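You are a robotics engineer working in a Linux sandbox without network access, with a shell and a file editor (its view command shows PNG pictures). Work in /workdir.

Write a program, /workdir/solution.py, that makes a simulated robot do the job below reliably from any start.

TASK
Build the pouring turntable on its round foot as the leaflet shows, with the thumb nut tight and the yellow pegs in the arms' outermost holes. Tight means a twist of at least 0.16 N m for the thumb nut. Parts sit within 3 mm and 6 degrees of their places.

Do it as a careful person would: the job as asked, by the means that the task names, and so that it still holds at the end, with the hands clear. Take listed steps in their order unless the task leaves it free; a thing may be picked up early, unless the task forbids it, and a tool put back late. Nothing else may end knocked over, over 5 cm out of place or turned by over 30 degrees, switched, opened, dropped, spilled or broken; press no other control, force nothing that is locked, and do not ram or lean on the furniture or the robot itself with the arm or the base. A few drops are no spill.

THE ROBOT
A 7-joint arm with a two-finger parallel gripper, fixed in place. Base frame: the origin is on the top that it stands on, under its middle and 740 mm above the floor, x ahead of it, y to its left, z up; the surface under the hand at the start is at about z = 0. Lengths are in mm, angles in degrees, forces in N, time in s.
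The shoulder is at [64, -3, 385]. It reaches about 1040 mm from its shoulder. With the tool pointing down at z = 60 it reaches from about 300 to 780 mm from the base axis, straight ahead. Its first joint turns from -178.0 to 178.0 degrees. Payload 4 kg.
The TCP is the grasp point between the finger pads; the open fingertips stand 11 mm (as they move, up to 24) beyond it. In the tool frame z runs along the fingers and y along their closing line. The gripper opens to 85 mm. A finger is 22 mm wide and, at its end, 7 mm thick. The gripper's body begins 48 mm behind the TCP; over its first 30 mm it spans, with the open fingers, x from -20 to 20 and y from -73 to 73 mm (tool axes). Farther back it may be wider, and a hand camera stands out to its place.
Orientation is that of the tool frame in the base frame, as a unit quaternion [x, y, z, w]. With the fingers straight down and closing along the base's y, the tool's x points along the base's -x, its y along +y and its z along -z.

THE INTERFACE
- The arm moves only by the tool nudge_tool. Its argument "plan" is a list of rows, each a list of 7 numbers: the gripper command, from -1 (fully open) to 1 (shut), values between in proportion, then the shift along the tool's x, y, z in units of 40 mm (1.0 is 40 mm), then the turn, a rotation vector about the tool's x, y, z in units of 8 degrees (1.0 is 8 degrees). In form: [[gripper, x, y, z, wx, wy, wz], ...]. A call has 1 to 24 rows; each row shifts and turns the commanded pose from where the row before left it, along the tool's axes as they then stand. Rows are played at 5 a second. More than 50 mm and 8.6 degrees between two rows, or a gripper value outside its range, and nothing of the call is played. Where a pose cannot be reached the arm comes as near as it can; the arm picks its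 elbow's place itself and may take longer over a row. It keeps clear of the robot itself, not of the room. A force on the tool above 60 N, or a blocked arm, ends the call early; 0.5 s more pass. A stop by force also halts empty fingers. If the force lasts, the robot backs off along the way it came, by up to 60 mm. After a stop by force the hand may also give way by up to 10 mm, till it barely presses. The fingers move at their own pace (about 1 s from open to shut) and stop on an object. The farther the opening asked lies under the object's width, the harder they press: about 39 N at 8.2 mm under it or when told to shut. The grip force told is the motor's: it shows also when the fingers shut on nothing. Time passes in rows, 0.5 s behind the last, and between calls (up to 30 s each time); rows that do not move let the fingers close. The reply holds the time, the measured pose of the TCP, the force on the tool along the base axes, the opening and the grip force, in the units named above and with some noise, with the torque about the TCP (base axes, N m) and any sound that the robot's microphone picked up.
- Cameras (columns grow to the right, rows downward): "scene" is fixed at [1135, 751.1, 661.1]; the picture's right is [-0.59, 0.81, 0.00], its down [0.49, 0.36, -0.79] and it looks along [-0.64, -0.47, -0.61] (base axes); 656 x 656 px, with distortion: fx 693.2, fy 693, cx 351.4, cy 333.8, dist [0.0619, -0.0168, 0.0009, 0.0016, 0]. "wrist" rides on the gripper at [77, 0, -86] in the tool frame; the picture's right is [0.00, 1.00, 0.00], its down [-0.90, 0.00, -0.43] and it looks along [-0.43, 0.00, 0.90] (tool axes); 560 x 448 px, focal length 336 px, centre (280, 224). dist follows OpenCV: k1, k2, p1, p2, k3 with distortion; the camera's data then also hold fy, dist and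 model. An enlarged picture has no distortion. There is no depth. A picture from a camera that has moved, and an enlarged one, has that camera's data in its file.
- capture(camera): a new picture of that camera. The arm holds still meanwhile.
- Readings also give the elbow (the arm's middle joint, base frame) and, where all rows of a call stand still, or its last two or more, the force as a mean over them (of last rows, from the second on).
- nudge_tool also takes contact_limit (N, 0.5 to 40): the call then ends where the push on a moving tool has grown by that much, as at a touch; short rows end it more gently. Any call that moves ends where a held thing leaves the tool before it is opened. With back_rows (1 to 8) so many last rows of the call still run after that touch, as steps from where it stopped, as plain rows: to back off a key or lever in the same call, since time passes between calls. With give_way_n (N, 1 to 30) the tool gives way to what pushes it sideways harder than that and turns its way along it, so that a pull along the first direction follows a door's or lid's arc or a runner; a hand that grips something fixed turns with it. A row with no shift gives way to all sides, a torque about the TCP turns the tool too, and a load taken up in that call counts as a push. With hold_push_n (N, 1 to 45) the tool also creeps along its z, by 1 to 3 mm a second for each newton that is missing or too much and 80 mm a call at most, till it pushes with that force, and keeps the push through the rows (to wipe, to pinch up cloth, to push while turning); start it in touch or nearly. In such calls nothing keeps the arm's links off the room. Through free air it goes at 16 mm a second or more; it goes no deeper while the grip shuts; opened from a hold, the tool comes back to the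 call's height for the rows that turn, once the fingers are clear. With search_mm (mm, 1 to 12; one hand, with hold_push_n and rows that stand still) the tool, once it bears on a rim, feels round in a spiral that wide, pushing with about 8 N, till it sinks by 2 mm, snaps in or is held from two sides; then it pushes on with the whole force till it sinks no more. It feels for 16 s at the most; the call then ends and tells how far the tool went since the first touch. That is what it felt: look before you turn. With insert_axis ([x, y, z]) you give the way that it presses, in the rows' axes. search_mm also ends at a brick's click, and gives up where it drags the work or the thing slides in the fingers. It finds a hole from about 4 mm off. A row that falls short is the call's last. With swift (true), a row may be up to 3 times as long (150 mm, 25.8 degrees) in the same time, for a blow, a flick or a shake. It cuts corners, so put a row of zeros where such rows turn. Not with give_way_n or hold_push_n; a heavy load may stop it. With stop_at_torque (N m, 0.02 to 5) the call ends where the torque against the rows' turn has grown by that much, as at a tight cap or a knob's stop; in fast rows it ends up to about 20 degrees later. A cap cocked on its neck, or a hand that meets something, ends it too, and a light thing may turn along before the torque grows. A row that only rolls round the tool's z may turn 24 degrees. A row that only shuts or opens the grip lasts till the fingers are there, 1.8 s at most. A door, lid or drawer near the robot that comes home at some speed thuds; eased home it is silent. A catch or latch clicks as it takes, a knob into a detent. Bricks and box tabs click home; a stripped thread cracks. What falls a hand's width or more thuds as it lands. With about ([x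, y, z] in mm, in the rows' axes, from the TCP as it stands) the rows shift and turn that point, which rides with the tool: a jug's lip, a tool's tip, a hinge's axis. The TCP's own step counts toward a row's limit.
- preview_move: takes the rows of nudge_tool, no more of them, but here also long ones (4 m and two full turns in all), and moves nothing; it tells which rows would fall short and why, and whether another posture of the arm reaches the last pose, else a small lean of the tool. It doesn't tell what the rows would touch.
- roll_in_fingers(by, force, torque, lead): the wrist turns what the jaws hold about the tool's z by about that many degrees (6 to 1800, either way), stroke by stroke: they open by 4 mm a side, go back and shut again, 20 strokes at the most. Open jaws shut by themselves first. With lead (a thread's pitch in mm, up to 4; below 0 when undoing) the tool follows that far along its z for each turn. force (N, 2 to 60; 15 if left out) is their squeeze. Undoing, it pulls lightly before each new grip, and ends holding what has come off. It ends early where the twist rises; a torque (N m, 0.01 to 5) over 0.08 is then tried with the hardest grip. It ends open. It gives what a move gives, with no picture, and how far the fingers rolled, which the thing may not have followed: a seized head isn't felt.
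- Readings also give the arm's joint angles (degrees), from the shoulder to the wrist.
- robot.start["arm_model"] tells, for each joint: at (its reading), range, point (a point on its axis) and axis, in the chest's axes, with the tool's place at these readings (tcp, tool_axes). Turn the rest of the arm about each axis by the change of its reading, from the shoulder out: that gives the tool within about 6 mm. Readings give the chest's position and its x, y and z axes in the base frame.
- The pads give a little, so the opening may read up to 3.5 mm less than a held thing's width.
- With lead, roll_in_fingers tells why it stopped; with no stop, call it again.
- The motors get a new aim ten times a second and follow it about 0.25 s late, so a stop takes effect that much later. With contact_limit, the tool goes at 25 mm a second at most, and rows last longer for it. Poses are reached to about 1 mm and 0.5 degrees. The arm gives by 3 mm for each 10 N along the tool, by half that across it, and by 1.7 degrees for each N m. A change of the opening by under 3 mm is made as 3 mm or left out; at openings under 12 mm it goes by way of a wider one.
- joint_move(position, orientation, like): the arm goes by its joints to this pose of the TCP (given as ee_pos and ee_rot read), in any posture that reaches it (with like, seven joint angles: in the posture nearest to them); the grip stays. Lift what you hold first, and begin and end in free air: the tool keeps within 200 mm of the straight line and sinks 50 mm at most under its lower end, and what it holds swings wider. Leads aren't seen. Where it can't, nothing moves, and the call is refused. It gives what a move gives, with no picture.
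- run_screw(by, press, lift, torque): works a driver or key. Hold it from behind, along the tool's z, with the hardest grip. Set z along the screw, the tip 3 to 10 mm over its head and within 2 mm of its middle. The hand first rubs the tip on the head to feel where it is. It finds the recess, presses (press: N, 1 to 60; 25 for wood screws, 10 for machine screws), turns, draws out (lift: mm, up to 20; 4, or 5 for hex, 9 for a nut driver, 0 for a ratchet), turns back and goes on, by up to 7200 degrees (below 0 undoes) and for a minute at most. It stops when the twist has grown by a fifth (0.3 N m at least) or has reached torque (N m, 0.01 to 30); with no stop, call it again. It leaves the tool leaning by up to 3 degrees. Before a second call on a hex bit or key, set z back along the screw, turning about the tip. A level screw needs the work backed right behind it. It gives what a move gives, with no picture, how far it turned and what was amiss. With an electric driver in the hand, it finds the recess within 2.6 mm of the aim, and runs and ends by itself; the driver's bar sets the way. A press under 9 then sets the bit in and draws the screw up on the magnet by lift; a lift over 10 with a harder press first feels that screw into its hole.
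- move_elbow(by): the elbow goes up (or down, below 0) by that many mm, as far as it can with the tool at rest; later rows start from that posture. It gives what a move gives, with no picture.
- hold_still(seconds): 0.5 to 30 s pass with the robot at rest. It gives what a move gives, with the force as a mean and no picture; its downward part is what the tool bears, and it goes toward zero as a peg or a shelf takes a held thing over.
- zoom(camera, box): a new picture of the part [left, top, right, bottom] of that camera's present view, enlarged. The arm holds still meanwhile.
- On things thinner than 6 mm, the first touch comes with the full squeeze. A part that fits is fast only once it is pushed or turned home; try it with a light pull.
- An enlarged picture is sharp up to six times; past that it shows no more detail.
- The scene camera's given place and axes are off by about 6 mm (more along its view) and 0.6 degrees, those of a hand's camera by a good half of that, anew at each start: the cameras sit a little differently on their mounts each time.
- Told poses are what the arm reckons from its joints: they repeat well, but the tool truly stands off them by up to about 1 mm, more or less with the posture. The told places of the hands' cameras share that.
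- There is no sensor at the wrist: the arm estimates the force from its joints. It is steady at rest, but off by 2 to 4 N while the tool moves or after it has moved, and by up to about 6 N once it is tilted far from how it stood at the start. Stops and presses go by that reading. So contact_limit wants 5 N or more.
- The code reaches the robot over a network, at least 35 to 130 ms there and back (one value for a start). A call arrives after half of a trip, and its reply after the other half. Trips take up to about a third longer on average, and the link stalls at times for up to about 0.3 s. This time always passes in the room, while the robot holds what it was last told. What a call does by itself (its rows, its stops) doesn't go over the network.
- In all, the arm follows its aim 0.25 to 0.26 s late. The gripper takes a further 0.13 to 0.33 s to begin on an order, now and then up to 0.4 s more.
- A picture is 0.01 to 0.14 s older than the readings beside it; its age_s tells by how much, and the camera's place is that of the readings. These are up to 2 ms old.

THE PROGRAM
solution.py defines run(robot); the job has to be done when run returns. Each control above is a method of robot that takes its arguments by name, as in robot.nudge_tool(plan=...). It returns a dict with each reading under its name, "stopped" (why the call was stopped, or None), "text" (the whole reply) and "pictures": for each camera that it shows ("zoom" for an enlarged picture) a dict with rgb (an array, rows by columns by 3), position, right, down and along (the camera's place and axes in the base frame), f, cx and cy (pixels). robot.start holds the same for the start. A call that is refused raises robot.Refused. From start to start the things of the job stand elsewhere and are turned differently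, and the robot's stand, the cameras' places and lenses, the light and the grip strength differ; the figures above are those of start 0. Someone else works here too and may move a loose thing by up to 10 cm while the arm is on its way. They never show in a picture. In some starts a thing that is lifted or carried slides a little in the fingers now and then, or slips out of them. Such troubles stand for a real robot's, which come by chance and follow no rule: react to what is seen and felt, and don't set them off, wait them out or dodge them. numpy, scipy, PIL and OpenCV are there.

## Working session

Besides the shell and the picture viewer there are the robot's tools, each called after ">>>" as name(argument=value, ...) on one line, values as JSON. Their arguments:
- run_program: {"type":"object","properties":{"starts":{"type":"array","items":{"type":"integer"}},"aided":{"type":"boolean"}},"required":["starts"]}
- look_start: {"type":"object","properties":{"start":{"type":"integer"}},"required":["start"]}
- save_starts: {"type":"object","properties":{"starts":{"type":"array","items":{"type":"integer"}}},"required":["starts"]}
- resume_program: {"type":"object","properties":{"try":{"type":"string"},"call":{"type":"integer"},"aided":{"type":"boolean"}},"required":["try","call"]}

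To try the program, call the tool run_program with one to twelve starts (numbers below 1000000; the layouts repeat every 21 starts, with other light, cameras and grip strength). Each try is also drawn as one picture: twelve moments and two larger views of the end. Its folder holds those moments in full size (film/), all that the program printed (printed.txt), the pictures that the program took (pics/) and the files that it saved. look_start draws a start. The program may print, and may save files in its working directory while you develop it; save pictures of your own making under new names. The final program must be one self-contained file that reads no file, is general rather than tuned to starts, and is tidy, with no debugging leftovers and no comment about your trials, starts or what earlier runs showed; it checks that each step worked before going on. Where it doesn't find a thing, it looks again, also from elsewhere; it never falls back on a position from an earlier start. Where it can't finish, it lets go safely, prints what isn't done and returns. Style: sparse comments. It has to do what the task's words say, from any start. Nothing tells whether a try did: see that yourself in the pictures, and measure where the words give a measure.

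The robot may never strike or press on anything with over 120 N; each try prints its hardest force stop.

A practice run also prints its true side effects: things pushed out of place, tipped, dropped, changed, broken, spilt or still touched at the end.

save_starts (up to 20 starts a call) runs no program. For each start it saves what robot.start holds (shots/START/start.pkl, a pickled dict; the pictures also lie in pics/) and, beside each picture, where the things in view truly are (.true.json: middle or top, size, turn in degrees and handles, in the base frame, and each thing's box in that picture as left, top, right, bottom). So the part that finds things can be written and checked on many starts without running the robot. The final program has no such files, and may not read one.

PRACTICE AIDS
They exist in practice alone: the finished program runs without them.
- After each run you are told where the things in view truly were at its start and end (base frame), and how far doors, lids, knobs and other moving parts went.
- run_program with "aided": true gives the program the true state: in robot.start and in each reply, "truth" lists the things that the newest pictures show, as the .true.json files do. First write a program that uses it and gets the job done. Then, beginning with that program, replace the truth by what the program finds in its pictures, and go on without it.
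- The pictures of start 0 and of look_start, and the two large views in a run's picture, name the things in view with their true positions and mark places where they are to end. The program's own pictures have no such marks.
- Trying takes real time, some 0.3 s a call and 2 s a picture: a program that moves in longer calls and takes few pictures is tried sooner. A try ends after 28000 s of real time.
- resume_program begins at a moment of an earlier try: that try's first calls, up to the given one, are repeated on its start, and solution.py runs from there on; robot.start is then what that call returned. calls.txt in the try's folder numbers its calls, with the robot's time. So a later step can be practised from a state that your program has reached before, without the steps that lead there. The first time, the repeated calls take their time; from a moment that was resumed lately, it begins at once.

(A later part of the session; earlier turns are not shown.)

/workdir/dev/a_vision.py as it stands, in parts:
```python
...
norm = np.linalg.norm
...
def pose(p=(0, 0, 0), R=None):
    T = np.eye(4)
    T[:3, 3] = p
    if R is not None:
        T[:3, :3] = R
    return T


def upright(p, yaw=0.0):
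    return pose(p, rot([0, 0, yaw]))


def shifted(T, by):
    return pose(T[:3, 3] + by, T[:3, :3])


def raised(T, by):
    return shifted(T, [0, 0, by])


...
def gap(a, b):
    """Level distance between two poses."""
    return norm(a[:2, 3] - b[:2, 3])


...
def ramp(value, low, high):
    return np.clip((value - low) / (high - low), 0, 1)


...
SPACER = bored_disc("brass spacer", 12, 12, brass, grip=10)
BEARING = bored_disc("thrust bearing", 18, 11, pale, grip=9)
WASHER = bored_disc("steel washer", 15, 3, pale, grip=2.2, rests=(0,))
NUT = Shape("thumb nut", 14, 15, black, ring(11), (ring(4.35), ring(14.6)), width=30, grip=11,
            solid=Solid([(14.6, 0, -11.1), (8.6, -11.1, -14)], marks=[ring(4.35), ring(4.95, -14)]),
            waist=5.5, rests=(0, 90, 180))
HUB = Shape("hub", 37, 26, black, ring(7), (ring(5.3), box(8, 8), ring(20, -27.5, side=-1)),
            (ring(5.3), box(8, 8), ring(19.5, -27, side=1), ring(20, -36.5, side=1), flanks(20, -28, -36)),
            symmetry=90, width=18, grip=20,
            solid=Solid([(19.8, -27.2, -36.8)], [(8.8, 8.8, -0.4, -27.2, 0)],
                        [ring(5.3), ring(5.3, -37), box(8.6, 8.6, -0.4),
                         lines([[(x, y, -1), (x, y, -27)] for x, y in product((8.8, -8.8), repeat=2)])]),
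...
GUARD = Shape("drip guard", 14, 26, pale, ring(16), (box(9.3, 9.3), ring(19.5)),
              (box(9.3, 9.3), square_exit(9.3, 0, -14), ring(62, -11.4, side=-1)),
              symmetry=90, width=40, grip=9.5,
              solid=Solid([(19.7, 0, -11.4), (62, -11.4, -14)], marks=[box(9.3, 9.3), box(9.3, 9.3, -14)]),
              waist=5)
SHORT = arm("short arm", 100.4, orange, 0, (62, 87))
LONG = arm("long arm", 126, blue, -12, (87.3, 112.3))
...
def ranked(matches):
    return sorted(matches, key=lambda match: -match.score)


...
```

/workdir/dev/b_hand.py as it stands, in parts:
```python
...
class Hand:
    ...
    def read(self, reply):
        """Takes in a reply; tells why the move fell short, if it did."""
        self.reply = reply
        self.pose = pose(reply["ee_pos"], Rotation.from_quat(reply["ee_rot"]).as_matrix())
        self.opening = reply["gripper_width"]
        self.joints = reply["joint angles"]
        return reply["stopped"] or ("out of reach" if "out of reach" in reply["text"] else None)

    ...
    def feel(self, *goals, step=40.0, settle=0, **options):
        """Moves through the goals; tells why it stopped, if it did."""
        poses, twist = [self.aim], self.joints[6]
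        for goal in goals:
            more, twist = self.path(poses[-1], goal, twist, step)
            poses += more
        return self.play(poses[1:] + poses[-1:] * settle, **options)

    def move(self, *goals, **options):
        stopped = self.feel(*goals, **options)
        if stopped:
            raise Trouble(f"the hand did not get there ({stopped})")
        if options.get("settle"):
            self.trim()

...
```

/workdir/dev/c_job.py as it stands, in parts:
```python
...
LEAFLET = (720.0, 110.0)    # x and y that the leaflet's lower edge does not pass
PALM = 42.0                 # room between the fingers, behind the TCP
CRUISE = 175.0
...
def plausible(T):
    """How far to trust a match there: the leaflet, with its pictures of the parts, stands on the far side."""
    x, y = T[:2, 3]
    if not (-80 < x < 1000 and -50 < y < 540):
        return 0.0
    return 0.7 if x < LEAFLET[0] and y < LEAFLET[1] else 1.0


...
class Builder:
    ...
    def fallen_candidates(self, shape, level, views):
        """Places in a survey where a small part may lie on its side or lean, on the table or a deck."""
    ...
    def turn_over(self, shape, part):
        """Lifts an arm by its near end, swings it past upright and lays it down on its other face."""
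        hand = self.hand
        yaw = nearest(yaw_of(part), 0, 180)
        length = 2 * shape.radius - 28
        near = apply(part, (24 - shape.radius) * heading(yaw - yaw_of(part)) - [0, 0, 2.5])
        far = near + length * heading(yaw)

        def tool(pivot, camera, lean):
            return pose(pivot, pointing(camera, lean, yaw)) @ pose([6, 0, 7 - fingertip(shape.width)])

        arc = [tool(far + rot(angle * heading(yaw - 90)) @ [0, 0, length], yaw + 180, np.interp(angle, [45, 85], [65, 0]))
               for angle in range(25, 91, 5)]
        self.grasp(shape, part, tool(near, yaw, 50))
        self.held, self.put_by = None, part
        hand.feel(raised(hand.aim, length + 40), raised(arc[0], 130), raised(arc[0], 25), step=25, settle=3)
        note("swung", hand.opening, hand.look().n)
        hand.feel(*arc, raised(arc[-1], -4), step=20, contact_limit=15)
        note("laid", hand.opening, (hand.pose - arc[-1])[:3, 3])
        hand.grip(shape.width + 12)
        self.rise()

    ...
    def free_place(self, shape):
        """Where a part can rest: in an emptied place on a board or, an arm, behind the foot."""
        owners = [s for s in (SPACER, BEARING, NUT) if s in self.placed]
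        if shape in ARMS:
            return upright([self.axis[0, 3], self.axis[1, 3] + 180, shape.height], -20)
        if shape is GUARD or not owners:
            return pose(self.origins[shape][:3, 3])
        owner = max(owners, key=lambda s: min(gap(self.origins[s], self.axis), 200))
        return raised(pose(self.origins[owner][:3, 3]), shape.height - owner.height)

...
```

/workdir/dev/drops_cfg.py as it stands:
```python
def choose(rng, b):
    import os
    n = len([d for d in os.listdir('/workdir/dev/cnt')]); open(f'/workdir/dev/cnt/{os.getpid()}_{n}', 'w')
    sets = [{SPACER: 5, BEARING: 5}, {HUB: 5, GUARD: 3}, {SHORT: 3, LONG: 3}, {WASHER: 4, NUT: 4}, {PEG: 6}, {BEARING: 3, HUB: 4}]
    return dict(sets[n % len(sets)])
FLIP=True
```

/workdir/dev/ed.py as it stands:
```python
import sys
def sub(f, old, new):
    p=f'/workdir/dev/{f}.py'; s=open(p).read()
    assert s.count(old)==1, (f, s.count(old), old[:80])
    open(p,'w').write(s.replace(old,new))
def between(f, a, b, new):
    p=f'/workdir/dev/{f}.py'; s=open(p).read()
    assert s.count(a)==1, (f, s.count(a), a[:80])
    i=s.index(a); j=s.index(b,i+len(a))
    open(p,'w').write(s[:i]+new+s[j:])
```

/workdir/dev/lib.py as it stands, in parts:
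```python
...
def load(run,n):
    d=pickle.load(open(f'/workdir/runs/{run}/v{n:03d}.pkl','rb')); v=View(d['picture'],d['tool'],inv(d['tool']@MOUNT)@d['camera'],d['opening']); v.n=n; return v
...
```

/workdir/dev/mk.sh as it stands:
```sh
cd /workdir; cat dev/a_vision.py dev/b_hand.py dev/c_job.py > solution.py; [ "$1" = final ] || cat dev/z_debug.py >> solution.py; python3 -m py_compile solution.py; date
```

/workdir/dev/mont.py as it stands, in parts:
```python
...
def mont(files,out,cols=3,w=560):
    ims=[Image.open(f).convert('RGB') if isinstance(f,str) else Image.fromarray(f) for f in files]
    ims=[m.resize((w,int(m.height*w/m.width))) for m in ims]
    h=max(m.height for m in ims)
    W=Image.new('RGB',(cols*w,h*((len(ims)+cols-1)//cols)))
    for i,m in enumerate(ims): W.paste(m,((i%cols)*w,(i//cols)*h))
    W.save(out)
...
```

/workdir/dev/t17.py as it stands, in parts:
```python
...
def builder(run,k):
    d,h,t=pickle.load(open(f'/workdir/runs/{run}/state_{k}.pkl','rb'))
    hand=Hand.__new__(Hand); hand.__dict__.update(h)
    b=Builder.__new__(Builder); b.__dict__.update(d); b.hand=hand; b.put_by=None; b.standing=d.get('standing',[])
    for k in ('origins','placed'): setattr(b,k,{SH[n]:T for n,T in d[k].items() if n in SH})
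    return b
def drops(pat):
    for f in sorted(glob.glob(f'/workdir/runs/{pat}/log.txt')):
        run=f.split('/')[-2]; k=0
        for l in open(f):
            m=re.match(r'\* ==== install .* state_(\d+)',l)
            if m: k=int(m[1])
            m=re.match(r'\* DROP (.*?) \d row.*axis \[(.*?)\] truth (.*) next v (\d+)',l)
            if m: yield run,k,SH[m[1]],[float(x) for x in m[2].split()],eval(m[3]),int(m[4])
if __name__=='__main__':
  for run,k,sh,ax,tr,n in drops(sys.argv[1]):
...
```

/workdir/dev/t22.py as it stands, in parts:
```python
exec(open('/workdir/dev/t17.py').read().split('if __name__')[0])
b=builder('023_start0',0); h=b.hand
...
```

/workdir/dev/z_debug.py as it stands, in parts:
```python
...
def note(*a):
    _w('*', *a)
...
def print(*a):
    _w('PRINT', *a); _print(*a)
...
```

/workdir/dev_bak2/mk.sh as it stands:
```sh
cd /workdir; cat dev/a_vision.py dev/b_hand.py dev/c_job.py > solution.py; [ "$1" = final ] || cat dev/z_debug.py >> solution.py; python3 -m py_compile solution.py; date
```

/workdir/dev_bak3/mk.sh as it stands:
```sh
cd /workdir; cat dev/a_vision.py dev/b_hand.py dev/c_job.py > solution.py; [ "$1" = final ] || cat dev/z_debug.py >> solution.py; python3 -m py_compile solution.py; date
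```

```bash
cd /workdir; grep -vE '^\s+(scan|fit)' runs/024_start1/log.txt | awk '/set down/{f=1} f' | head -32 | cut -c1-260; echo; grep -E '^\*|PRINT' runs/024_start0/log.txt | cut -c1-260; ls runs/024_start1/film
```

```text
* set down short arm [0.97 0.25 5.33] [452.7 451.3  17.6] tilt 0 lean 0
  >> t 44.4 [421.3, 461.9, 30.5] yaw -20 F [0.0, -1.5, 1.9] w 44.0 j [70, 68, 37, 76, -46, 51, -41] 
  >> t 45.9 [421.2, 461.7, 84.9] yaw -20 F [0.6, -1.2, -0.3] w 44.0 j [71, 62, 39, 76, -43, 55, -43] 
  >> t 50.7 [281.7, 513.5, 174.9] yaw -20 F [3.8, -3.9, -1.6] w 41.2 j [107, 64, 34, 73, 18, 64, -116] 
  >> t 58.5 [346.9, 489.8, 43.3] yaw -20 F [0.7, -4.4, -0.4] w 41.2 j [101, 77, 34, 74, 17, 49, -121] 
  >> t 59.4 [346.0, 489.2, 44.5] yaw -20 F [2.3, -3.6, -0.9] w 41.2 j [101, 77, 34, 74, 17, 49, -121] 
  >> t 60.9 [362.0, 483.7, 29.5] yaw -20 F [2.7, -3.2, -0.4] w 41.2 j [99, 79, 34, 74, 18, 47, -121] 
  >> t 62.1 [368.0, 482.8, 24.7] yaw -20 F [1.8, -3.0, 0.1] w 41.2 j [99, 79, 34, 74, 18, 47, -121] 
  >> t 63.5 [367.9, 482.8, 24.6] yaw -20 F [1.8, -2.9, 0.3] w 32.0 j [99, 79, 34, 74, 18, 47, -121] 
* picked short arm 32.0 [ 0.11  1.1  -0.14] lean 50.0 bend 44.4 part [451.6 451.2  12. ] room 103.6 held lean 50
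  >> t 66.4 [280.7, 513.4, 101.1] yaw -20 F [0.5, -3.4, -2.3] w 32.0 j [106, 72, 34, 72, 16, 59, -120] 
  >> t 71.8 [352.1, 487.3, 315.4] yaw 53 F [0.3, -1.6, 0.7] w 32.0 j [57, 36, -2, 71, 2, 68, -7] 
  >> t 77.2 [457.4, 450.1, 262.7] yaw 160 F [2.2, -5.5, 0.5] w 32.0 j [79, 55, 6, 81, 64, 72, 46] 
  >> t 79.0 [457.3, 449.9, 199.9] yaw 160 F [0.5, -3.2, -1.7] w 32.0 j [79, 62, 6, 80, 64, 70, 40] 
  [v9 t=79.0 real=83 off=[-0.75 -0.62 -0.45] noise=0.062 light=135]
* swung 32.0 9
  >> t 88.4 [370.5, 481.0, 23.5] yaw 160 F [-1.1, -1.3, 4.4] w 32.0 j [42, 67, -28, 77, 38, 45, 76] 
* laid 32.0 [ 0.05  0.26 -2.56]
  >> t 90.0 [370.4, 480.9, 23.4] yaw 160 F [-0.8, 0.4, -0.1] w 44.4 j [42, 67, -28, 77, 38, 45, 76] 
  >> t 92.1 [370.1, 481.6, 174.8] yaw 160 F [0.7, -2.1, 0.9] w 44.4 j [39, 53, -34, 75, 32, 60, 80] 
* DROP short arm [([453.0, 451.0, 6.0], 160.0, 180)]
* ==== install short arm state_0.pkl t 92.1
  >> t 97.4 [739.4, 192.6, 95.5] yaw 90 F [1.0, -1.4, -0.2] w 85.2 j [11, 75, -19, 31, 19, 74, 68] 
  [v10 t=97.4 real=104 off=[-0.45 -0.3  -0.06] noise=0.059 light=171]
  >> t 103.2 [682.5, 153.4, 176.3] yaw -84 F [-0.5, -0.6, 2.1] w 85.2 j [18, 57, 11, 57, -10, 66, -92] 
  >> t 105.6 [666.5, 142.5, 175.6] yaw -131 F [0.9, -0.5, 0.6] w 85.2 j [22, 55, 22, 63, -19, 64, -132] 
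  [v11 t=105.6 real=110 off=[-0.69 -0.53  0.17] noise=0.061 light=188]
  >> t 111.1 [660.7, 251.4, 175.0] yaw 59 F [-0.7, 0.2, 0.7] w 85.2 j [15, 60, -20, 52, 18, 69, 26] 
  >> t 114.2 [657.4, 297.3, 175.8] yaw 138 F [0.8, -0.4, 0.9] w 85.2 j [15, 65, -33, 46, 31, 74, 97] 
  [v12 t=114.2 real=116 off=[-1.06 -0.25  0.05] noise=0.060 light=184]
* fallen short arm v [11, 12] middle [764.6 222.2 -23.8] tilt 23 toward -1 low -40.0 score 0.0 [0.15 0.21]
  >> t 121.2 [561.2, 320.4, 325.1] yaw 90 F [0.3, -3.5, -0.4] w 85.2 j [20, 45, -29, 57, 20, 81, 45] 

* calibration [ -2.78   0.51   1.75  -0.18   0.06   0.07 436.93 211.25 104.  ] [ 0.1  0.1  0.3 -0.2 -0.2 -0.5  0.3 -0.1 -0.  -0.2  0.2  0.2]
* picked short arm 32.9 [-0.25  0.57  1.45] lean 8.0 bend 63.8 part [774.2 273.6  20.9] room 8.6 held lean 8
* set down short arm [ 0.84  0.03 -0.44] [437.8 391.4  11.5] tilt 0 lean 8
* picked short arm 31.9 [0.22 0.13 0.06] lean 50.0 bend 34.3 part [436.9 391.3  12. ] room 103.6 held lean 50
* swung 31.9 9
* laid 31.9 [ 0.46  0.5  -2.36]
* DROP short arm []
* ==== install short arm state_0.pkl t 93.8
* fallen short arm v [11, 12] middle [801.  229.9   1.7] tilt 153 toward 15 low -11.8 score 0.0 [0.12 0.18]
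* flat [([441.0, 392.0, 21.0], 0.78), ([472.0, 383.0, 21.0], 0.29)]
* fallen short arm v [16, 17] middle [438.8 391.7   6.3] tilt 180 toward 6 low -0.4 score 0.95 [0.93 0.98]
* picked short arm 31.9 [-0.04 -0.19  0.3 ] lean 50.0 bend 34.4 part [438.8 391.6  12.3] room 104.0 held lean 50
* swung 31.9 18
* laid 31.9 [-0.1  -0.21 -1.82]
* fallen short arm v [20, 21] middle [440.  391.4   6.2] tilt 0 toward 142 low -0.1 score 0.93 [0.87 0.98]
* picked short arm 31.9 [ 0.65 -0.43  0.36] lean 0.0 bend 37.1 part [439.9 391.3  11.9] room 40.2 held lean 0
* RESULT short arm True [([439.0, 391.0, 36.0], 160.0, 0)]
00_0s.png
01_21s.png
02_33s.png
03_58s.png
04_77s.png
05_97s.png
06_111s.png
07_140s.png
08_172s.png
09_221s.png
10_248s.png
11_294s.png
```

View /workdir/runs/024_start1/film.png

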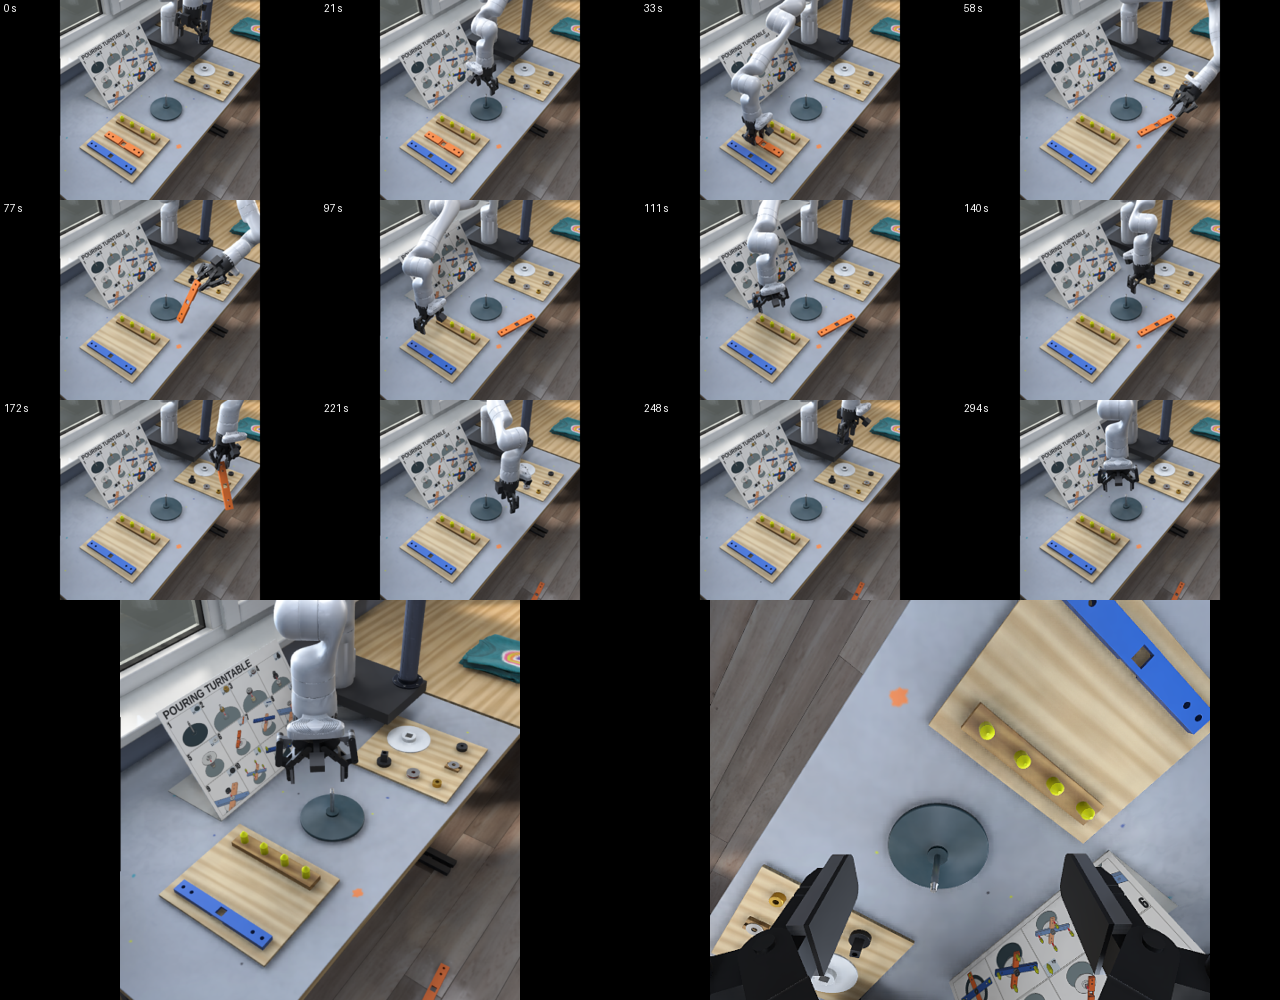

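```bash
cd /workdir; grep -vE '^\s+(scan|fit)' runs/024_start1/log.txt | awk '/flat/{f=1} f' | sed -n 6,30p | cut -c1-300; grep -h -E 'left the|slip|no longer|slid' runs/019_*/log.txt runs/020_*/log.txt | grep '>>' | cut -c1-300 | head
```

```text
  [v16 t=139.7 real=141 off=[-0.78 -0.92  0.33] noise=0.048 light=172]
  >> t 142.6 [537.1, 377.4, 174.9] yaw -41 F [0.3, -0.2, 0.8] w 85.2 j [41, 52, 6, 66, -5, 61, -75] 
  [v17 t=142.6 real=144 off=[-0.75 -0.49  0.15] noise=0.051 light=192]
* fallen short arm v [16, 17] middle [452.7 450.7   4.8] tilt 180 toward -33 low -1.8 score 0.8 [0.73 0.87]
  >> t 150.1 [282.2, 511.8, 175.3] yaw -20 F [2.1, -5.3, -0.1] w 42.0 j [104, 62, 29, 74, 23, 63, -120] 
  >> t 157.9 [346.8, 488.5, 42.4] yaw -20 F [2.2, -4.9, -0.2] w 42.0 j [99, 76, 30, 74, 23, 50, -125] 
  >> t 158.8 [346.7, 488.5, 42.3] yaw -20 F [2.1, -4.8, -0.3] w 42.0 j [99, 76, 30, 74, 23, 50, -125] 
  >> t 160.3 [363.1, 483.0, 28.2] yaw -20 F [1.4, -3.0, -1.5] w 42.0 j [97, 78, 30, 74, 23, 48, -125] 
  >> t 161.5 [369.3, 480.7, 23.0] yaw -20 F [2.7, -4.2, -0.9] w 42.0 j [97, 78, 30, 74, 23, 47, -125] 
  >> t 163.4 [369.1, 480.8, 23.3] yaw -20 F [2.2, -4.3, 0.0] w 32.0 j [97, 78, 30, 74, 23, 47, -125] 
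* picked short arm 32.0 [0.47 0.05 0.22] lean 50.0 bend 43.5 part [452.6 450.7  10.8] room 103.0 held lean 50
  >> t 166.4 [281.6, 511.9, 100.2] yaw -20 F [1.1, -4.0, -2.0] w 32.0 j [104, 70, 29, 72, 21, 59, -123] 
  >> t 171.8 [354.3, 486.4, 314.8] yaw 53 F [-0.6, 0.0, -1.3] w 32.0 j [55, 37, -7, 70, 4, 69, -8] 
  >> t 176.7 [459.0, 448.9, 289.6] yaw 161 F [1.2, -5.0, -0.2] w 0.0 j [77, 52, 2, 81, 66, 75, 48] !! ['heard: thud, thud', 'stopped in row 23: the held thing left the tool; the commanded pose is now the measured one']
  [v18 t=176.7 real=184 off=[-0.82 -0.8  -0.88] noise=0.055 light=140]
* swung 0.0 18
  >> t 188.4 [371.0, 480.5, 54.8] yaw 160 F [2.5, -1.5, 0.0] w 0.0 j [47, 62, -26, 80, 44, 47, 67] !! ['heard: thud, thud']
  >> t 190.4 [371.9, 479.5, 23.9] yaw 160 F [-1.9, -1.4, 7.8] w 0.0 j [40, 67, -31, 77, 41, 46, 75] 
* laid 0.0 [ 0.61 -0.29 -0.5 ]
  >> t 192.4 [371.9, 479.6, 23.7] yaw 160 F [0.0, -1.5, 1.1] w 44.0 j [40, 67, -31, 77, 41, 46, 75] 
  >> t 194.6 [370.9, 479.9, 174.6] yaw 160 F [0.1, -0.6, 0.0] w 44.0 j [38, 54, -37, 76, 34, 60, 79] 
  >> t 196.9 [482.6, 440.0, 94.6] yaw 160 F [1.0, 0.1, 0.2] w 85.2 j [30, 64, -34, 67, 37, 58, 91] 
  [v19 t=196.9 real=200 off=[-0.96 -0.66  0.1 ] noise=0.044 light=163]
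  >> t 203.1 [449.5, 378.7, 175.6] yaw -6 F [-1.0, -1.9, -0.2] w 85.2 j [45, 45, 2, 83, -1, 51, -48] 
  >> t 206.7 [430.8, 343.2, 175.0] yaw -101 F [1.7, -0.1, 0.9] w 85.2 j [59, 43, 27, 93, -24, 49, -123] 
  >> t 61.9 [223.2, 339.0, 73.6] yaw 65 F [-0.5, -1.3, -0.4] w 0.0 j [59, 44, -6, 120, 17, 15, -16] !! ['stopped in row 1: the held thing left the tool; the commanded pose is now the measured one']
  >> t 225.1 [750.1, 236.9, 64.6] yaw 98 F [2.6, -0.1, -0.5] w 0.0 j [21, 79, 12, 27, -13, 71, 82] !! ['stopped in row 4: the held thing left the tool; the commanded pose is now the measured one']
  >> t 36.0 [423.2, 209.5, 144.9] yaw 62 F [-1.3, 0.7, 3.6] w 0.0 j [34, 37, 7, 111, -9, 32, 40] !! ['heard: thud', 'stopped in row 13: the held thing left the tool; the commanded pose is now the measured one']
  >> t 167.8 [776.7, 287.4, 43.4] yaw 95 F [-0.3, -0.4, 1.2] w 0.0 j [19, 83, -14, 24, 15, 62, 69] !! ['stopped in row 1: the held thing left the tool; the commanded pose is now the measured one']
  >> t 59.4 [213.3, 336.0, 64.2] yaw 65 F [0.8, 0.7, -1.1] w 0.0 j [68, 45, 5, 121, -14, 14, 14] !! ['stopped in row 4: the held thing left the tool; the commanded pose is now the measured one']
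```

```bash
cd /workdir; python3 - <<'E'
exec(open('/workdir/dev/lib.py').read())
from dev.mont import mont
ims=[load(r,n).rgb.astype(np.uint8) for r,n in (('024_start0',9),('024_start0',18),('024_start1',9))]
f=[np.array(Image.open(f'runs/024_start1/film/{n}.png').convert('RGB')) for n in ('04_77s','08_172s','03_58s')]
ims+=[f[0][60:420,250:656],f[1][60:420,250:656],f[2][160:520,250:656]]
mont(ims,'dev/m.png',3,560)
E
```

```text
(no output)
```

View /workdir/dev/m.png

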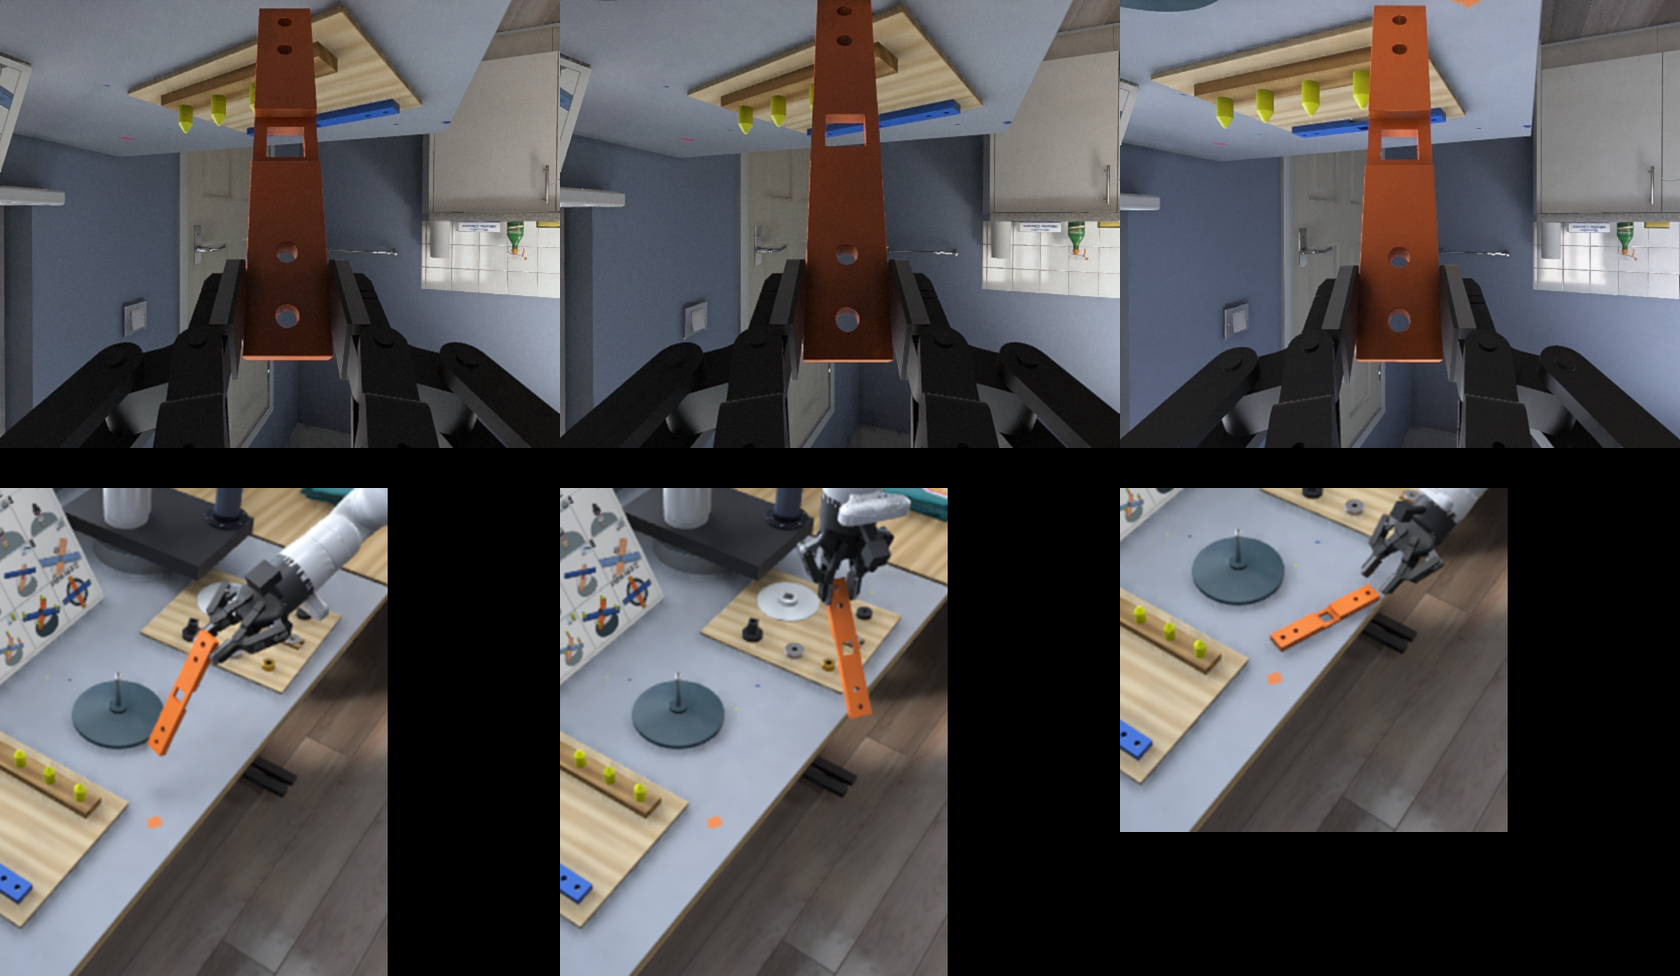

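```bash
cd /workdir; cat > /tmp/e4.py <<'E'
exec(open('/workdir/dev/ed.py').read())
sub('c_job','''            return upright([self.axis[0, 3], self.axis[1, 3] + 180, shape.height], -20)
''','''            return upright([self.axis[0, 3], min(self.axis[1, 3] + 180, TABLE_EDGE - 115), shape.height], -20)
''')
sub('c_job','''    if not (-80 < x < 1000 and -50 < y < 540):''','''    if not (-80 < x < 1000 and -50 < y < TABLE_EDGE):''')
sub('c_job','''PALM = 42.0 ''','''TABLE_EDGE = 540.0          # y of the table's front edge
PALM = 42.0 ''')
between('c_job','''        self.held, self.put_by = None, part
''','''        note("laid"''','''        hand.move(raised(hand.aim, length + 10), shifted(arc[0], [0, -110, 130]), raised(arc[0], 130),
                  raised(arc[0], 25), step=25, settle=3)
        self.held, self.put_by = None, part
        hand.feel(*arc, raised(arc[-1], -4), step=20, contact_limit=15)
''')
E
python3 /tmp/e4.py && sh dev/mk.sh; sed -i '/FLIP=True/d' dev/drops_cfg.py; python3 dev/t17.py '023_start[05]' 2>&1 | grep -A2 bearing | cut -c1-220
```

```text
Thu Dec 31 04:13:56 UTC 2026
023_start0 21 thrust bearing [([458.0, 59.0, 17.0], 90)] t=3.8 
   flat (187,403)@0=0.70 (123,253)@0=0.48 
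   fallen (187,407)@0=0.54 (304,424)@0=0.47 (118,249)@0=0.47 (101,399)@0=0.38 (466,184)@0=0.34 (124,184)@0=0.32 (618,380)@0=0.29
```

```bash
cd /workdir; cat > dev/t23.py <<'E'
exec(open('/workdir/dev/t17.py').read().split('if __name__')[0])
import itertools
def variant(sh,f): return replace(sh,colour=f)
alts={'pale':pale,'steel':lambda r,b,l: ramp(abs(r-b),0.6,0.35)*ramp(l,0.12,0.35),'any':lambda r,b,l: ramp(abs(r-b),0.6,0.35)}
for run,k,sh,ax,tr,n in drops('02[123]_*'):
    if sh is not BEARING or not tr or min(tr[0][2],180-tr[0][2])<12: continue
    b=builder(run,k); b.axis=pose([*ax,104])
    try:
        while abs(load(run,n).tool[2,3]-325)>2: n+=1
    except FileNotFoundError: continue
    vs=[load(run,n),load(run,n+1)]; first=[load(run,1),load(run,2)]
    print(run,n,tr)
    for name,f in alts.items():
        s=variant(sh,f)
        found=b.fallen_candidates(s,3,vs); look=b.fallen_candidates(s,3,first)
        for m in found: m.score-=max((0.8*o.score for o in look if gap(o.pose,m.pose)<20),default=0)
        print('  ',name,' '.join(('**' if norm(m.pose[:2,3]-tr[0][0][:2])<25 else '')+f'({m.pose[0,3]:.0f},{m.pose[1,3]:.0f})={m.score:.2f}' for m in ranked(found)[:5]))
E
python3 dev/t23.py
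```

```text
021_start1 16 [([252.0, 330.0, 12.0], -166.0, 25)]
   pale **(252,330)=0.78 (250,293)=0.33 (251,365)=0.32 (481,254)=0.31 **(238,324)=0.24
   steel **(252,330)=0.78 (250,293)=0.33 (251,365)=0.32 (461,268)=0.25 **(238,324)=0.24
   any **(252,330)=0.78 (250,293)=0.33 (251,365)=0.32 (461,267)=0.26 **(238,324)=0.24
021_start1 35 [([310.0, 238.0, 17.0], 27.0, 90)]
   pale **(310,239)=0.65 **(322,250)=0.40 (480,254)=0.30 **(304,259)=0.22 (157,190)=0.21
   steel **(310,239)=0.65 **(322,250)=0.40 (461,268)=0.26 **(304,259)=0.22 (157,190)=0.21
   any **(310,239)=0.65 **(322,250)=0.40 (461,268)=0.27 **(304,259)=0.22 (157,190)=0.21
023_start0 21 [([458.0, 59.0, 17.0], 93.0, 90)]
   pale (187,407)=0.32 **(459,57)=0.22 (631,337)=0.21 (453,238)=0.18 **(467,69)=0.18
   steel (187,407)=0.32 **(459,57)=0.22 (631,337)=0.21 **(467,69)=0.18 (466,184)=0.17
   any (187,407)=0.32 **(459,57)=0.22 (631,337)=0.21 (274,-50)=0.19 **(467,69)=0.18
023_start2 60 [([276.0, 310.0, 11.0], -67.0, 162)]
   pale **(275,310)=0.80 (263,275)=0.28 (269,343)=0.26 **(281,329)=0.24 (180,138)=0.21
   steel **(275,310)=0.80 (263,275)=0.28 (375,215)=0.26 (269,343)=0.26 **(281,329)=0.24
   any **(275,310)=0.80 (263,275)=0.28 (375,215)=0.26 (269,343)=0.26 **(281,329)=0.24
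```

```bash
cd /workdir; rm -f dev/cnt/*; cat > dev/drops_cfg.py <<'E'
def choose(rng, b):
    import os
    n = len([d for d in os.listdir('/workdir/dev/cnt')]); open(f'/workdir/dev/cnt/{os.getpid()}_{n}', 'w')
    sets = [{GUARD: 5}, {HUB: 5}, {SHORT: 4}, {LONG: 4}, {WASHER: 4, NUT: 4}, {SPACER: 3, BEARING: 3, HUB: 3}]
    return dict(sets[n % len(sets)])
E
```

```text
(no output)
```

>>> run_program(starts=[6,7,8,9,10,11], aided=true)

```text
start 6: the program ran to its end; ended at 414 s after 217 calls; force stops 0; side effects: none; picture: runs/025_start6/film.png
truly, at the start (base frame, mm): turntable foot middle [468.0, 261.0, 52.0], turned -170.0 degrees; brass spacer middle [286.0, 398.0, 15.0], turned 172.0 degrees; thrust bearing middle [276.0, 329.0, 15.0], turned 172.0 degrees; turntable hub middle [263.0, 240.0, 27.0], turned -168.0 degrees; drip guard middle [135.0, 263.0, 16.0], turned -178.0 degrees; short turntable arm middle [783.0, 284.0, 15.0], turned -88.0 degrees; long turntable arm middle [863.0, 287.0, 15.0], turned -88.0 degrees; steel washer middle [200.0, 415.0, 19.0], turned 172.0 degrees; canvas peg middle [684.0, 370.0, 34.0], turned -178.0 degrees; canvas peg middle [687.0, 310.0, 34.0], turned -178.0 degrees; canvas peg middle [689.0, 250.0, 34.0], turned -178.0 degrees; canvas peg middle [692.0, 190.0, 34.0], turned -178.0 degrees; thumb nut middle [116.0, 412.0, 16.0], turned 172.0 degrees; parts board middle [187.0, 311.0, 9.0], turned 172.0 degrees
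truly, at the end (base frame, mm): turntable foot middle [468.0, 261.0, 52.0], turned -170.0 degrees; turntable hub middle [468.0, 262.0, 69.0], turned -119.0 degrees; drip guard middle [468.0, 262.0, 68.0], turned 151.0 degrees; short turntable arm middle [468.0, 262.0, 81.0], turned -119.0 degrees; long turntable arm middle [534.0, 109.0, 6.0], turned 167.0 degrees; steel washer middle [200.0, 415.0, 19.0], turned 172.0 degrees; canvas peg middle [684.0, 370.0, 34.0], turned -178.0 degrees; canvas peg middle [687.0, 310.0, 34.0], turned -178.0 degrees; canvas peg middle [689.0, 250.0, 34.0], turned -178.0 degrees; canvas peg middle [692.0, 190.0, 34.0], turned -178.0 degrees; thumb nut middle [116.0, 412.0, 16.0], turned 172.0 degrees; parts board middle [773.0, 283.0, 12.0], turned -178.0 degrees; turntable leaflet middle [412.0, -30.0, 133.0], turned -179.0 degrees; parts board middle [187.0, 311.0, 9.0], turned 172.0 degrees
long arm: the fingers missed the long arm
long arm: there is no room for the hand at the long arm
long arm: there is no room for the hand at the long arm
long arm: there is no room for the hand at the long arm
DROPTEST [('long arm', True), ('long arm', False)]

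start 7: the program crashed; ended at 188 s after 111 calls; force stops 0; side effects: none; picture: runs/025_start7/film.png
truly, at the start (base frame, mm): turntable foot middle [420.0, 227.0, 52.0], turned -167.0 degrees; brass spacer middle [244.0, 424.0, 15.0], turned 177.0 degrees; thrust bearing middle [240.0, 354.0, 15.0], turned 177.0 degrees; turntable hub middle [235.0, 264.0, 27.0], turned -163.0 degrees; drip guard middle [105.0, 276.0, 16.0], turned -173.0 degrees; short turntable arm middle [765.0, 260.0, 15.0], turned -97.0 degrees; long turntable arm middle [844.0, 250.0, 15.0], turned -97.0 degrees; steel washer middle [157.0, 433.0, 19.0], turned 177.0 degrees; canvas peg middle [681.0, 361.0, 34.0], turned 173.0 degrees; canvas peg middle [674.0, 301.0, 34.0], turned 173.0 degrees; canvas peg middle [667.0, 242.0, 34.0], turned 173.0 degrees; canvas peg middle [659.0, 182.0, 34.0], turned 173.0 degrees; thumb nut middle [74.0, 423.0, 16.0], turned 177.0 degrees; turntable leaflet middle [443.0, -47.0, 133.0], turned -175.0 degrees; parts board middle [755.0, 261.0, 12.0], turned 173.0 degrees
truly, at the end (base frame, mm): turntable foot middle [420.0, 227.0, 52.0], turned -167.0 degrees; brass spacer middle [419.0, 226.0, 34.0], turned 39.0 degrees; thrust bearing middle [238.0, 358.0, 15.0], turned 171.0 degrees; turntable hub middle [235.0, 264.0, 27.0], turned -163.0 degrees; drip guard middle [105.0, 276.0, 16.0], turned -173.0 degrees; short turntable arm middle [765.0, 260.0, 15.0], turned -97.0 degrees; long turntable arm middle [844.0, 250.0, 15.0], turned -97.0 degrees; steel washer middle [157.0, 433.0, 19.0], turned 177.0 degrees; canvas peg middle [681.0, 361.0, 34.0], turned 173.0 degrees; canvas peg middle [674.0, 301.0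, 34.0], turned 173.0 degrees; canvas peg middle [667.0, 242.0, 34.0], turned 173.0 degrees; thumb nut middle [74.0, 423.0, 16.0], turned 177.0 degrees; parts board middle [153.0, 328.0, 9.0], turned 177.0 degrees
Traceback (most recent call last):
  File "solution.py", line 1752, in run
    b = Builder(robot); drop_test(b); b.rise(); return
                        ~~~~~~~~~^^^
  File "<string>", line 50, in drop_test
  File "<string>", line 14, in _drop
  File "solution.py", line 928, in travel
    hand.move(*ways, goal, *further, settle=3)
    ~~~~~~~~~^^^^^^^^^^^^^^^^^^^^^^^^^^^^^^^^^
  File "solution.py", line 761, in move
    raise Trouble(f"the hand did not get there ({stopped})")
<run_path>.Trouble: the hand did not get there (stopped in row 3: the held thing left the tool; the commanded pose is now the measured one)

start 8: the program ran to its end; ended at 1580 s after 914 calls; force stops 0; side effects: none; picture: runs/025_start8/film.png
truly, at the start (base frame, mm): turntable foot middle [426.0, 190.0, 52.0], turned 173.0 degrees; brass spacer middle [230.0, 408.0, 15.0], turned 174.0 degrees; thrust bearing middle [223.0, 338.0, 15.0], turned 174.0 degrees; turntable hub middle [213.0, 248.0, 27.0], turned -166.0 degrees; drip guard middle [84.0, 267.0, 16.0], turned -176.0 degrees; short turntable arm middle [732.0, 308.0, 15.0], turned -100.0 degrees; long turntable arm middle [811.0, 294.0, 15.0], turned -100.0 degrees; steel washer middle [144.0, 422.0, 19.0], turned 174.0 degrees; canvas peg middle [655.0, 414.0, 34.0], turned 170.0 degrees; canvas peg middle [644.0, 355.0, 34.0], turned 170.0 degrees; canvas peg middle [634.0, 296.0, 34.0], turned 170.0 degrees; canvas peg middle [623.0, 237.0, 34.0], turned 170.0 degrees; thumb nut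 middle [60.0, 416.0, 16.0], turned 174.0 degrees; turntable leaflet middle [476.0, -32.0, 133.0], turned -177.0 degrees
truly, at the end (base frame, mm): turntable foot middle [426.0, 190.0, 52.0], turned 173.0 degrees; turntable hub middle [426.0, 190.0, 69.0], turned -108.0 degrees; drip guard middle [426.0, 190.0, 68.0], turned 162.0 degrees; short turntable arm middle [426.0, 189.0, 81.0], turned -108.0 degrees; long turntable arm middle [426.0, 189.0, 81.0], turned 162.0 degrees; steel washer middle [411.0, 164.0, 88.0], turned -136.0 degrees; canvas peg middle [655.0, 414.0, 34.0], turned 170.0 degrees; canvas peg middle [644.0, 355.0, 34.0], turned 170.0 degrees; canvas peg middle [634.0, 296.0, 34.0], turned 170.0 degrees; canvas peg middle [623.0, 237.0, 34.0], turned 170.0 degrees; thumb nut middle [60.0, 416.0, 16.0], turned 174.0 degrees; turntable leaflet middle [476.0, -32.0, 133.0], turned -177.0 degrees; parts board middle [723.0, 310.0, 12.0], turned 170.0 degrees; parts board middle [135.0, 317.0, 9.0], turned 174.0 degrees
brass spacer: the hand did not get there (stopped in row 13: the held thing left the tool; the commanded pose is now the measured one)
thrust bearing: the thrust bearing is not where it was seen
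steel washer: the fingers met something beside the steel washer
steel washer: the fingers met something beside the steel washer
steel washer: the fingers missed the steel washer
steel washer: the hand did not get there (stopped in row 3: the force on the tool changed by as much as was asked; the commanded pose now lies on the row's line, as far along as the tool got)
steel washer: the fingers met something beside the steel washer
steel washer: the fingers met something beside the steel washer
steel washer: the fingers met something beside the steel washer
steel washer: the fingers met something beside the steel washer
steel washer: the fingers met something beside the steel washer
steel washer: the hand did not get there (stopped in row 3: the force on the tool changed by as much as was asked; the commanded pose now lies on the row's line, as far along as the tool got)
steel washer: the hand did not get there (stopped in row 3: the force on the tool changed by as much as was asked; the commanded pose now lies on the row's line, as far along as the tool got)
steel washer: the fingers met something beside the steel washer
steel washer: the fingers met something beside the steel washer
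steel washer: the hand did not get there (stopped in row 3: the force on the tool changed by as much as was asked; the commanded pose now lies on the row's line, as far along as the tool got)
steel washer: the hand did not get there (stopped in row 3: the force on the tool changed by as much as was asked; the commanded pose now lies on the row's line, as far along as the tool got)
steel washer: the fingers met something beside the steel washer
steel washer: the fingers met something beside the steel washer
steel washer: the fingers met something beside the steel washer
steel washer: the fingers met something beside the steel washer
steel washer: the fingers met something beside the steel washer
steel washer: the fingers met something beside the steel washer
steel washer: the hand did not get there (stopped in row 3: the force on the tool changed by as much as was asked; the commanded pose now lies on the row's line, as far along as the tool got)
steel washer: the fingers met something beside the steel washer
DROPTEST [('steel washer', True), ('steel washer', False)]

start 9: the program ran to its end; ended at 888 s after 384 calls; force stops 0; side effects: none; picture: runs/025_start9/film.png
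truly, at the start (base frame, mm): turntable foot middle [412.0, 269.0, 52.0], turned 156.0 degrees; brass spacer middle [235.0, 393.0, 15.0], turned 171.0 degrees; thrust bearing middle [224.0, 324.0, 15.0], turned 171.0 degrees; turntable hub middle [210.0, 235.0, 27.0], turned -169.0 degrees; drip guard middle [83.0, 260.0, 16.0], turned -179.0 degrees; short turntable arm middle [749.0, 315.0, 15.0], turned -90.0 degrees; long turntable arm middle [829.0, 315.0, 15.0], turned -90.0 degrees; steel washer middle [150.0, 411.0, 19.0], turned 171.0 degrees; canvas peg middle [654.0, 405.0, 34.0], turned -180.0 degrees; canvas peg middle [654.0, 345.0, 34.0], turned -180.0 degrees; canvas peg middle [654.0, 285.0, 34.0], turned -180.0 degrees; canvas peg middle [655.0, 225.0, 34.0], turned -180.0 degrees; thumb nut middle [65.0, 409.0, 16.0], turned 171.0 degrees; turntable leaflet middle [467.0, 0.0, 133.0], turned -177.0 degrees; parts board middle [136.0, 307.0, 9.0], turned 171.0 degrees; parts board middle [739.0, 315.0, 12.0], turned -180.0 degrees
truly, at the end (base frame, mm): turntable foot middle [499.0, 222.0, 52.0], turned 155.0 degrees; turntable hub middle [499.0, 222.0, 69.0], turned 158.0 degrees; drip guard middle [499.0, 222.0, 68.0], turned 158.0 degrees; short turntable arm middle [587.0, 205.0, 16.0], turned 97.0 degrees; long turntable arm middle [829.0, 315.0, 15.0], turned -90.0 degrees; steel washer middle [150.0, 411.0, 19.0], turned 171.0 degrees; canvas peg middle [654.0, 405.0, 34.0], turned -180.0 degrees; canvas peg middle [654.0, 345.0, 34.0], turned 178.0 degrees; canvas peg middle [655.0, 285.0, 34.0], turned 180.0 degrees; canvas peg middle [655.0, 225.0, 34.0], turned -180.0 degrees; thumb nut middle [65.0, 409.0, 16.0], turned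 171.0 degrees; parts board middle [739.0, 315.0, 12.0], turned -180.0 degrees; turntable leaflet middle [467.0, 0.0, 133.0], turned -177.0 degrees
brass spacer: the spindle is not where it was
short arm: the hand did not get there (out of reach)
short arm: the short arm was not found
short arm: the short arm was not found
short arm: the short arm was not found
DROPTEST [('short arm', True), ('short arm', True), ('short arm', True), ('short arm', False)]

start 10: the program ran to its end; ended at 338 s after 201 calls; force stops 0; side effects: none; picture: runs/025_start10/film.png
truly, at the start (base frame, mm): turntable foot middle [469.0, 253.0, 52.0], turned 177.0 degrees; brass spacer middle [236.0, 394.0, 15.0], turned 171.0 degrees; thrust bearing middle [226.0, 325.0, 15.0], turned 171.0 degrees; turntable hub middle [212.0, 236.0, 27.0], turned -169.0 degrees; drip guard middle [84.0, 261.0, 16.0], turned -179.0 degrees; short turntable arm middle [778.0, 255.0, 15.0], turned -90.0 degrees; long turntable arm middle [858.0, 255.0, 15.0], turned -90.0 degrees; steel washer middle [151.0, 412.0, 19.0], turned 171.0 degrees; canvas peg middle [682.0, 344.0, 34.0], turned -180.0 degrees; canvas peg middle [682.0, 284.0, 34.0], turned -180.0 degrees; canvas peg middle [683.0, 224.0, 34.0], turned -180.0 degrees; canvas peg middle [683.0, 164.0, 34.0], turned -180.0 degrees; thumb nut middle [67.0, 410.0, 16.0], turned 171.0 degrees; parts board middle [137.0, 308.0, 9.0], turned 171.0 degrees
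truly, at the end (base frame, mm): turntable foot middle [469.0, 253.0, 52.0], turned 177.0 degrees; turntable hub middle [469.0, 253.0, 69.0], turned 168.0 degrees; drip guard middle [469.0, 253.0, 68.0], turned -102.0 degrees; short turntable arm middle [778.0, 255.0, 15.0], turned -90.0 degrees; long turntable arm middle [858.0, 255.0, 15.0], turned -90.0 degrees; steel washer middle [151.0, 412.0, 19.0], turned 171.0 degrees; canvas peg middle [682.0, 344.0, 34.0], turned -180.0 degrees; canvas peg middle [682.0, 284.0, 34.0], turned -180.0 degrees; canvas peg middle [683.0, 224.0, 34.0], turned -180.0 degrees; canvas peg middle [683.0, 164.0, 34.0], turned -180.0 degrees; thumb nut middle [67.0, 410.0, 16.0], turned 171.0 degrees; turntable leaflet middle [466.0, -65.0, 133.0], turned 172.0 degrees; parts board middle [768.0, 255.0, 12.0], turned -180.0 degrees; parts board middle [137.0, 308.0, 9.0], turned 171.0 degrees
DROPTEST [('drip guard', True), ('drip guard', True), ('drip guard', True), ('drip guard', True), ('drip guard', True)]

start 11: the program ran to its end; ended at 252 s after 99 calls; force stops 0; side effects: none; picture: runs/025_start11/film.png
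truly, at the start (base frame, mm): turntable foot middle [405.0, 224.0, 52.0], turned 176.0 degrees; brass spacer middle [227.0, 409.0, 15.0], turned 178.0 degrees; thrust bearing middle [224.0, 339.0, 15.0], turned 178.0 degrees; turntable hub middle [220.0, 249.0, 27.0], turned -162.0 degrees; drip guard middle [90.0, 260.0, 16.0], turned -172.0 degrees; short turntable arm middle [752.0, 322.0, 15.0], turned -85.0 degrees; long turntable arm middle [831.0, 328.0, 15.0], turned -85.0 degrees; steel washer middle [140.0, 418.0, 19.0], turned 178.0 degrees; canvas peg middle [650.0, 404.0, 34.0], turned -175.0 degrees; canvas peg middle [655.0, 344.0, 34.0], turned -175.0 degrees; canvas peg middle [659.0, 285.0, 34.0], turned -175.0 degrees; canvas peg middle [664.0, 225.0, 34.0], turned -175.0 degrees; thumb nut middle [57.0, 406.0, 16.0], turned 178.0 degrees; turntable leaflet middle [495.0, -26.0, 133.0], turned 175.0 degrees; parts board middle [742.0, 321.0, 12.0], turned -175.0 degrees
truly, at the end (base frame, mm): turntable foot middle [405.0, 224.0, 52.0], turned 176.0 degrees; thrust bearing middle [406.0, 224.0, 46.0], turned 162.0 degrees; turntable hub middle [137.0, 93.0, 18.0], turned -55.0 degrees; drip guard middle [90.0, 260.0, 16.0], turned -172.0 degrees; short turntable arm middle [752.0, 322.0, 15.0], turned -85.0 degrees; long turntable arm middle [831.0, 328.0, 15.0], turned -85.0 degrees; steel washer middle [140.0, 418.0, 19.0], turned 178.0 degrees; canvas peg middle [650.0, 404.0, 34.0], turned -175.0 degrees; canvas peg middle [655.0, 344.0, 34.0], turned -175.0 degrees; canvas peg middle [659.0, 285.0, 34.0], turned -175.0 degrees; canvas peg middle [664.0, 225.0, 34.0], turned -175.0 degrees; thumb nut middle [57.0, 406.0, 16.0],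 turned 178.0 degrees; parts board middle [138.0, 313.0, 9.0], turned 178.0 degrees; turntable leaflet middle [495.0, -26.0, 133.0], turned 175.0 degrees
hub: there is no room for the hand at the hub
hub: there is no room for the hand at the hub
hub: there is no room for the hand at the hub
DROPTEST [('hub', False)]
```

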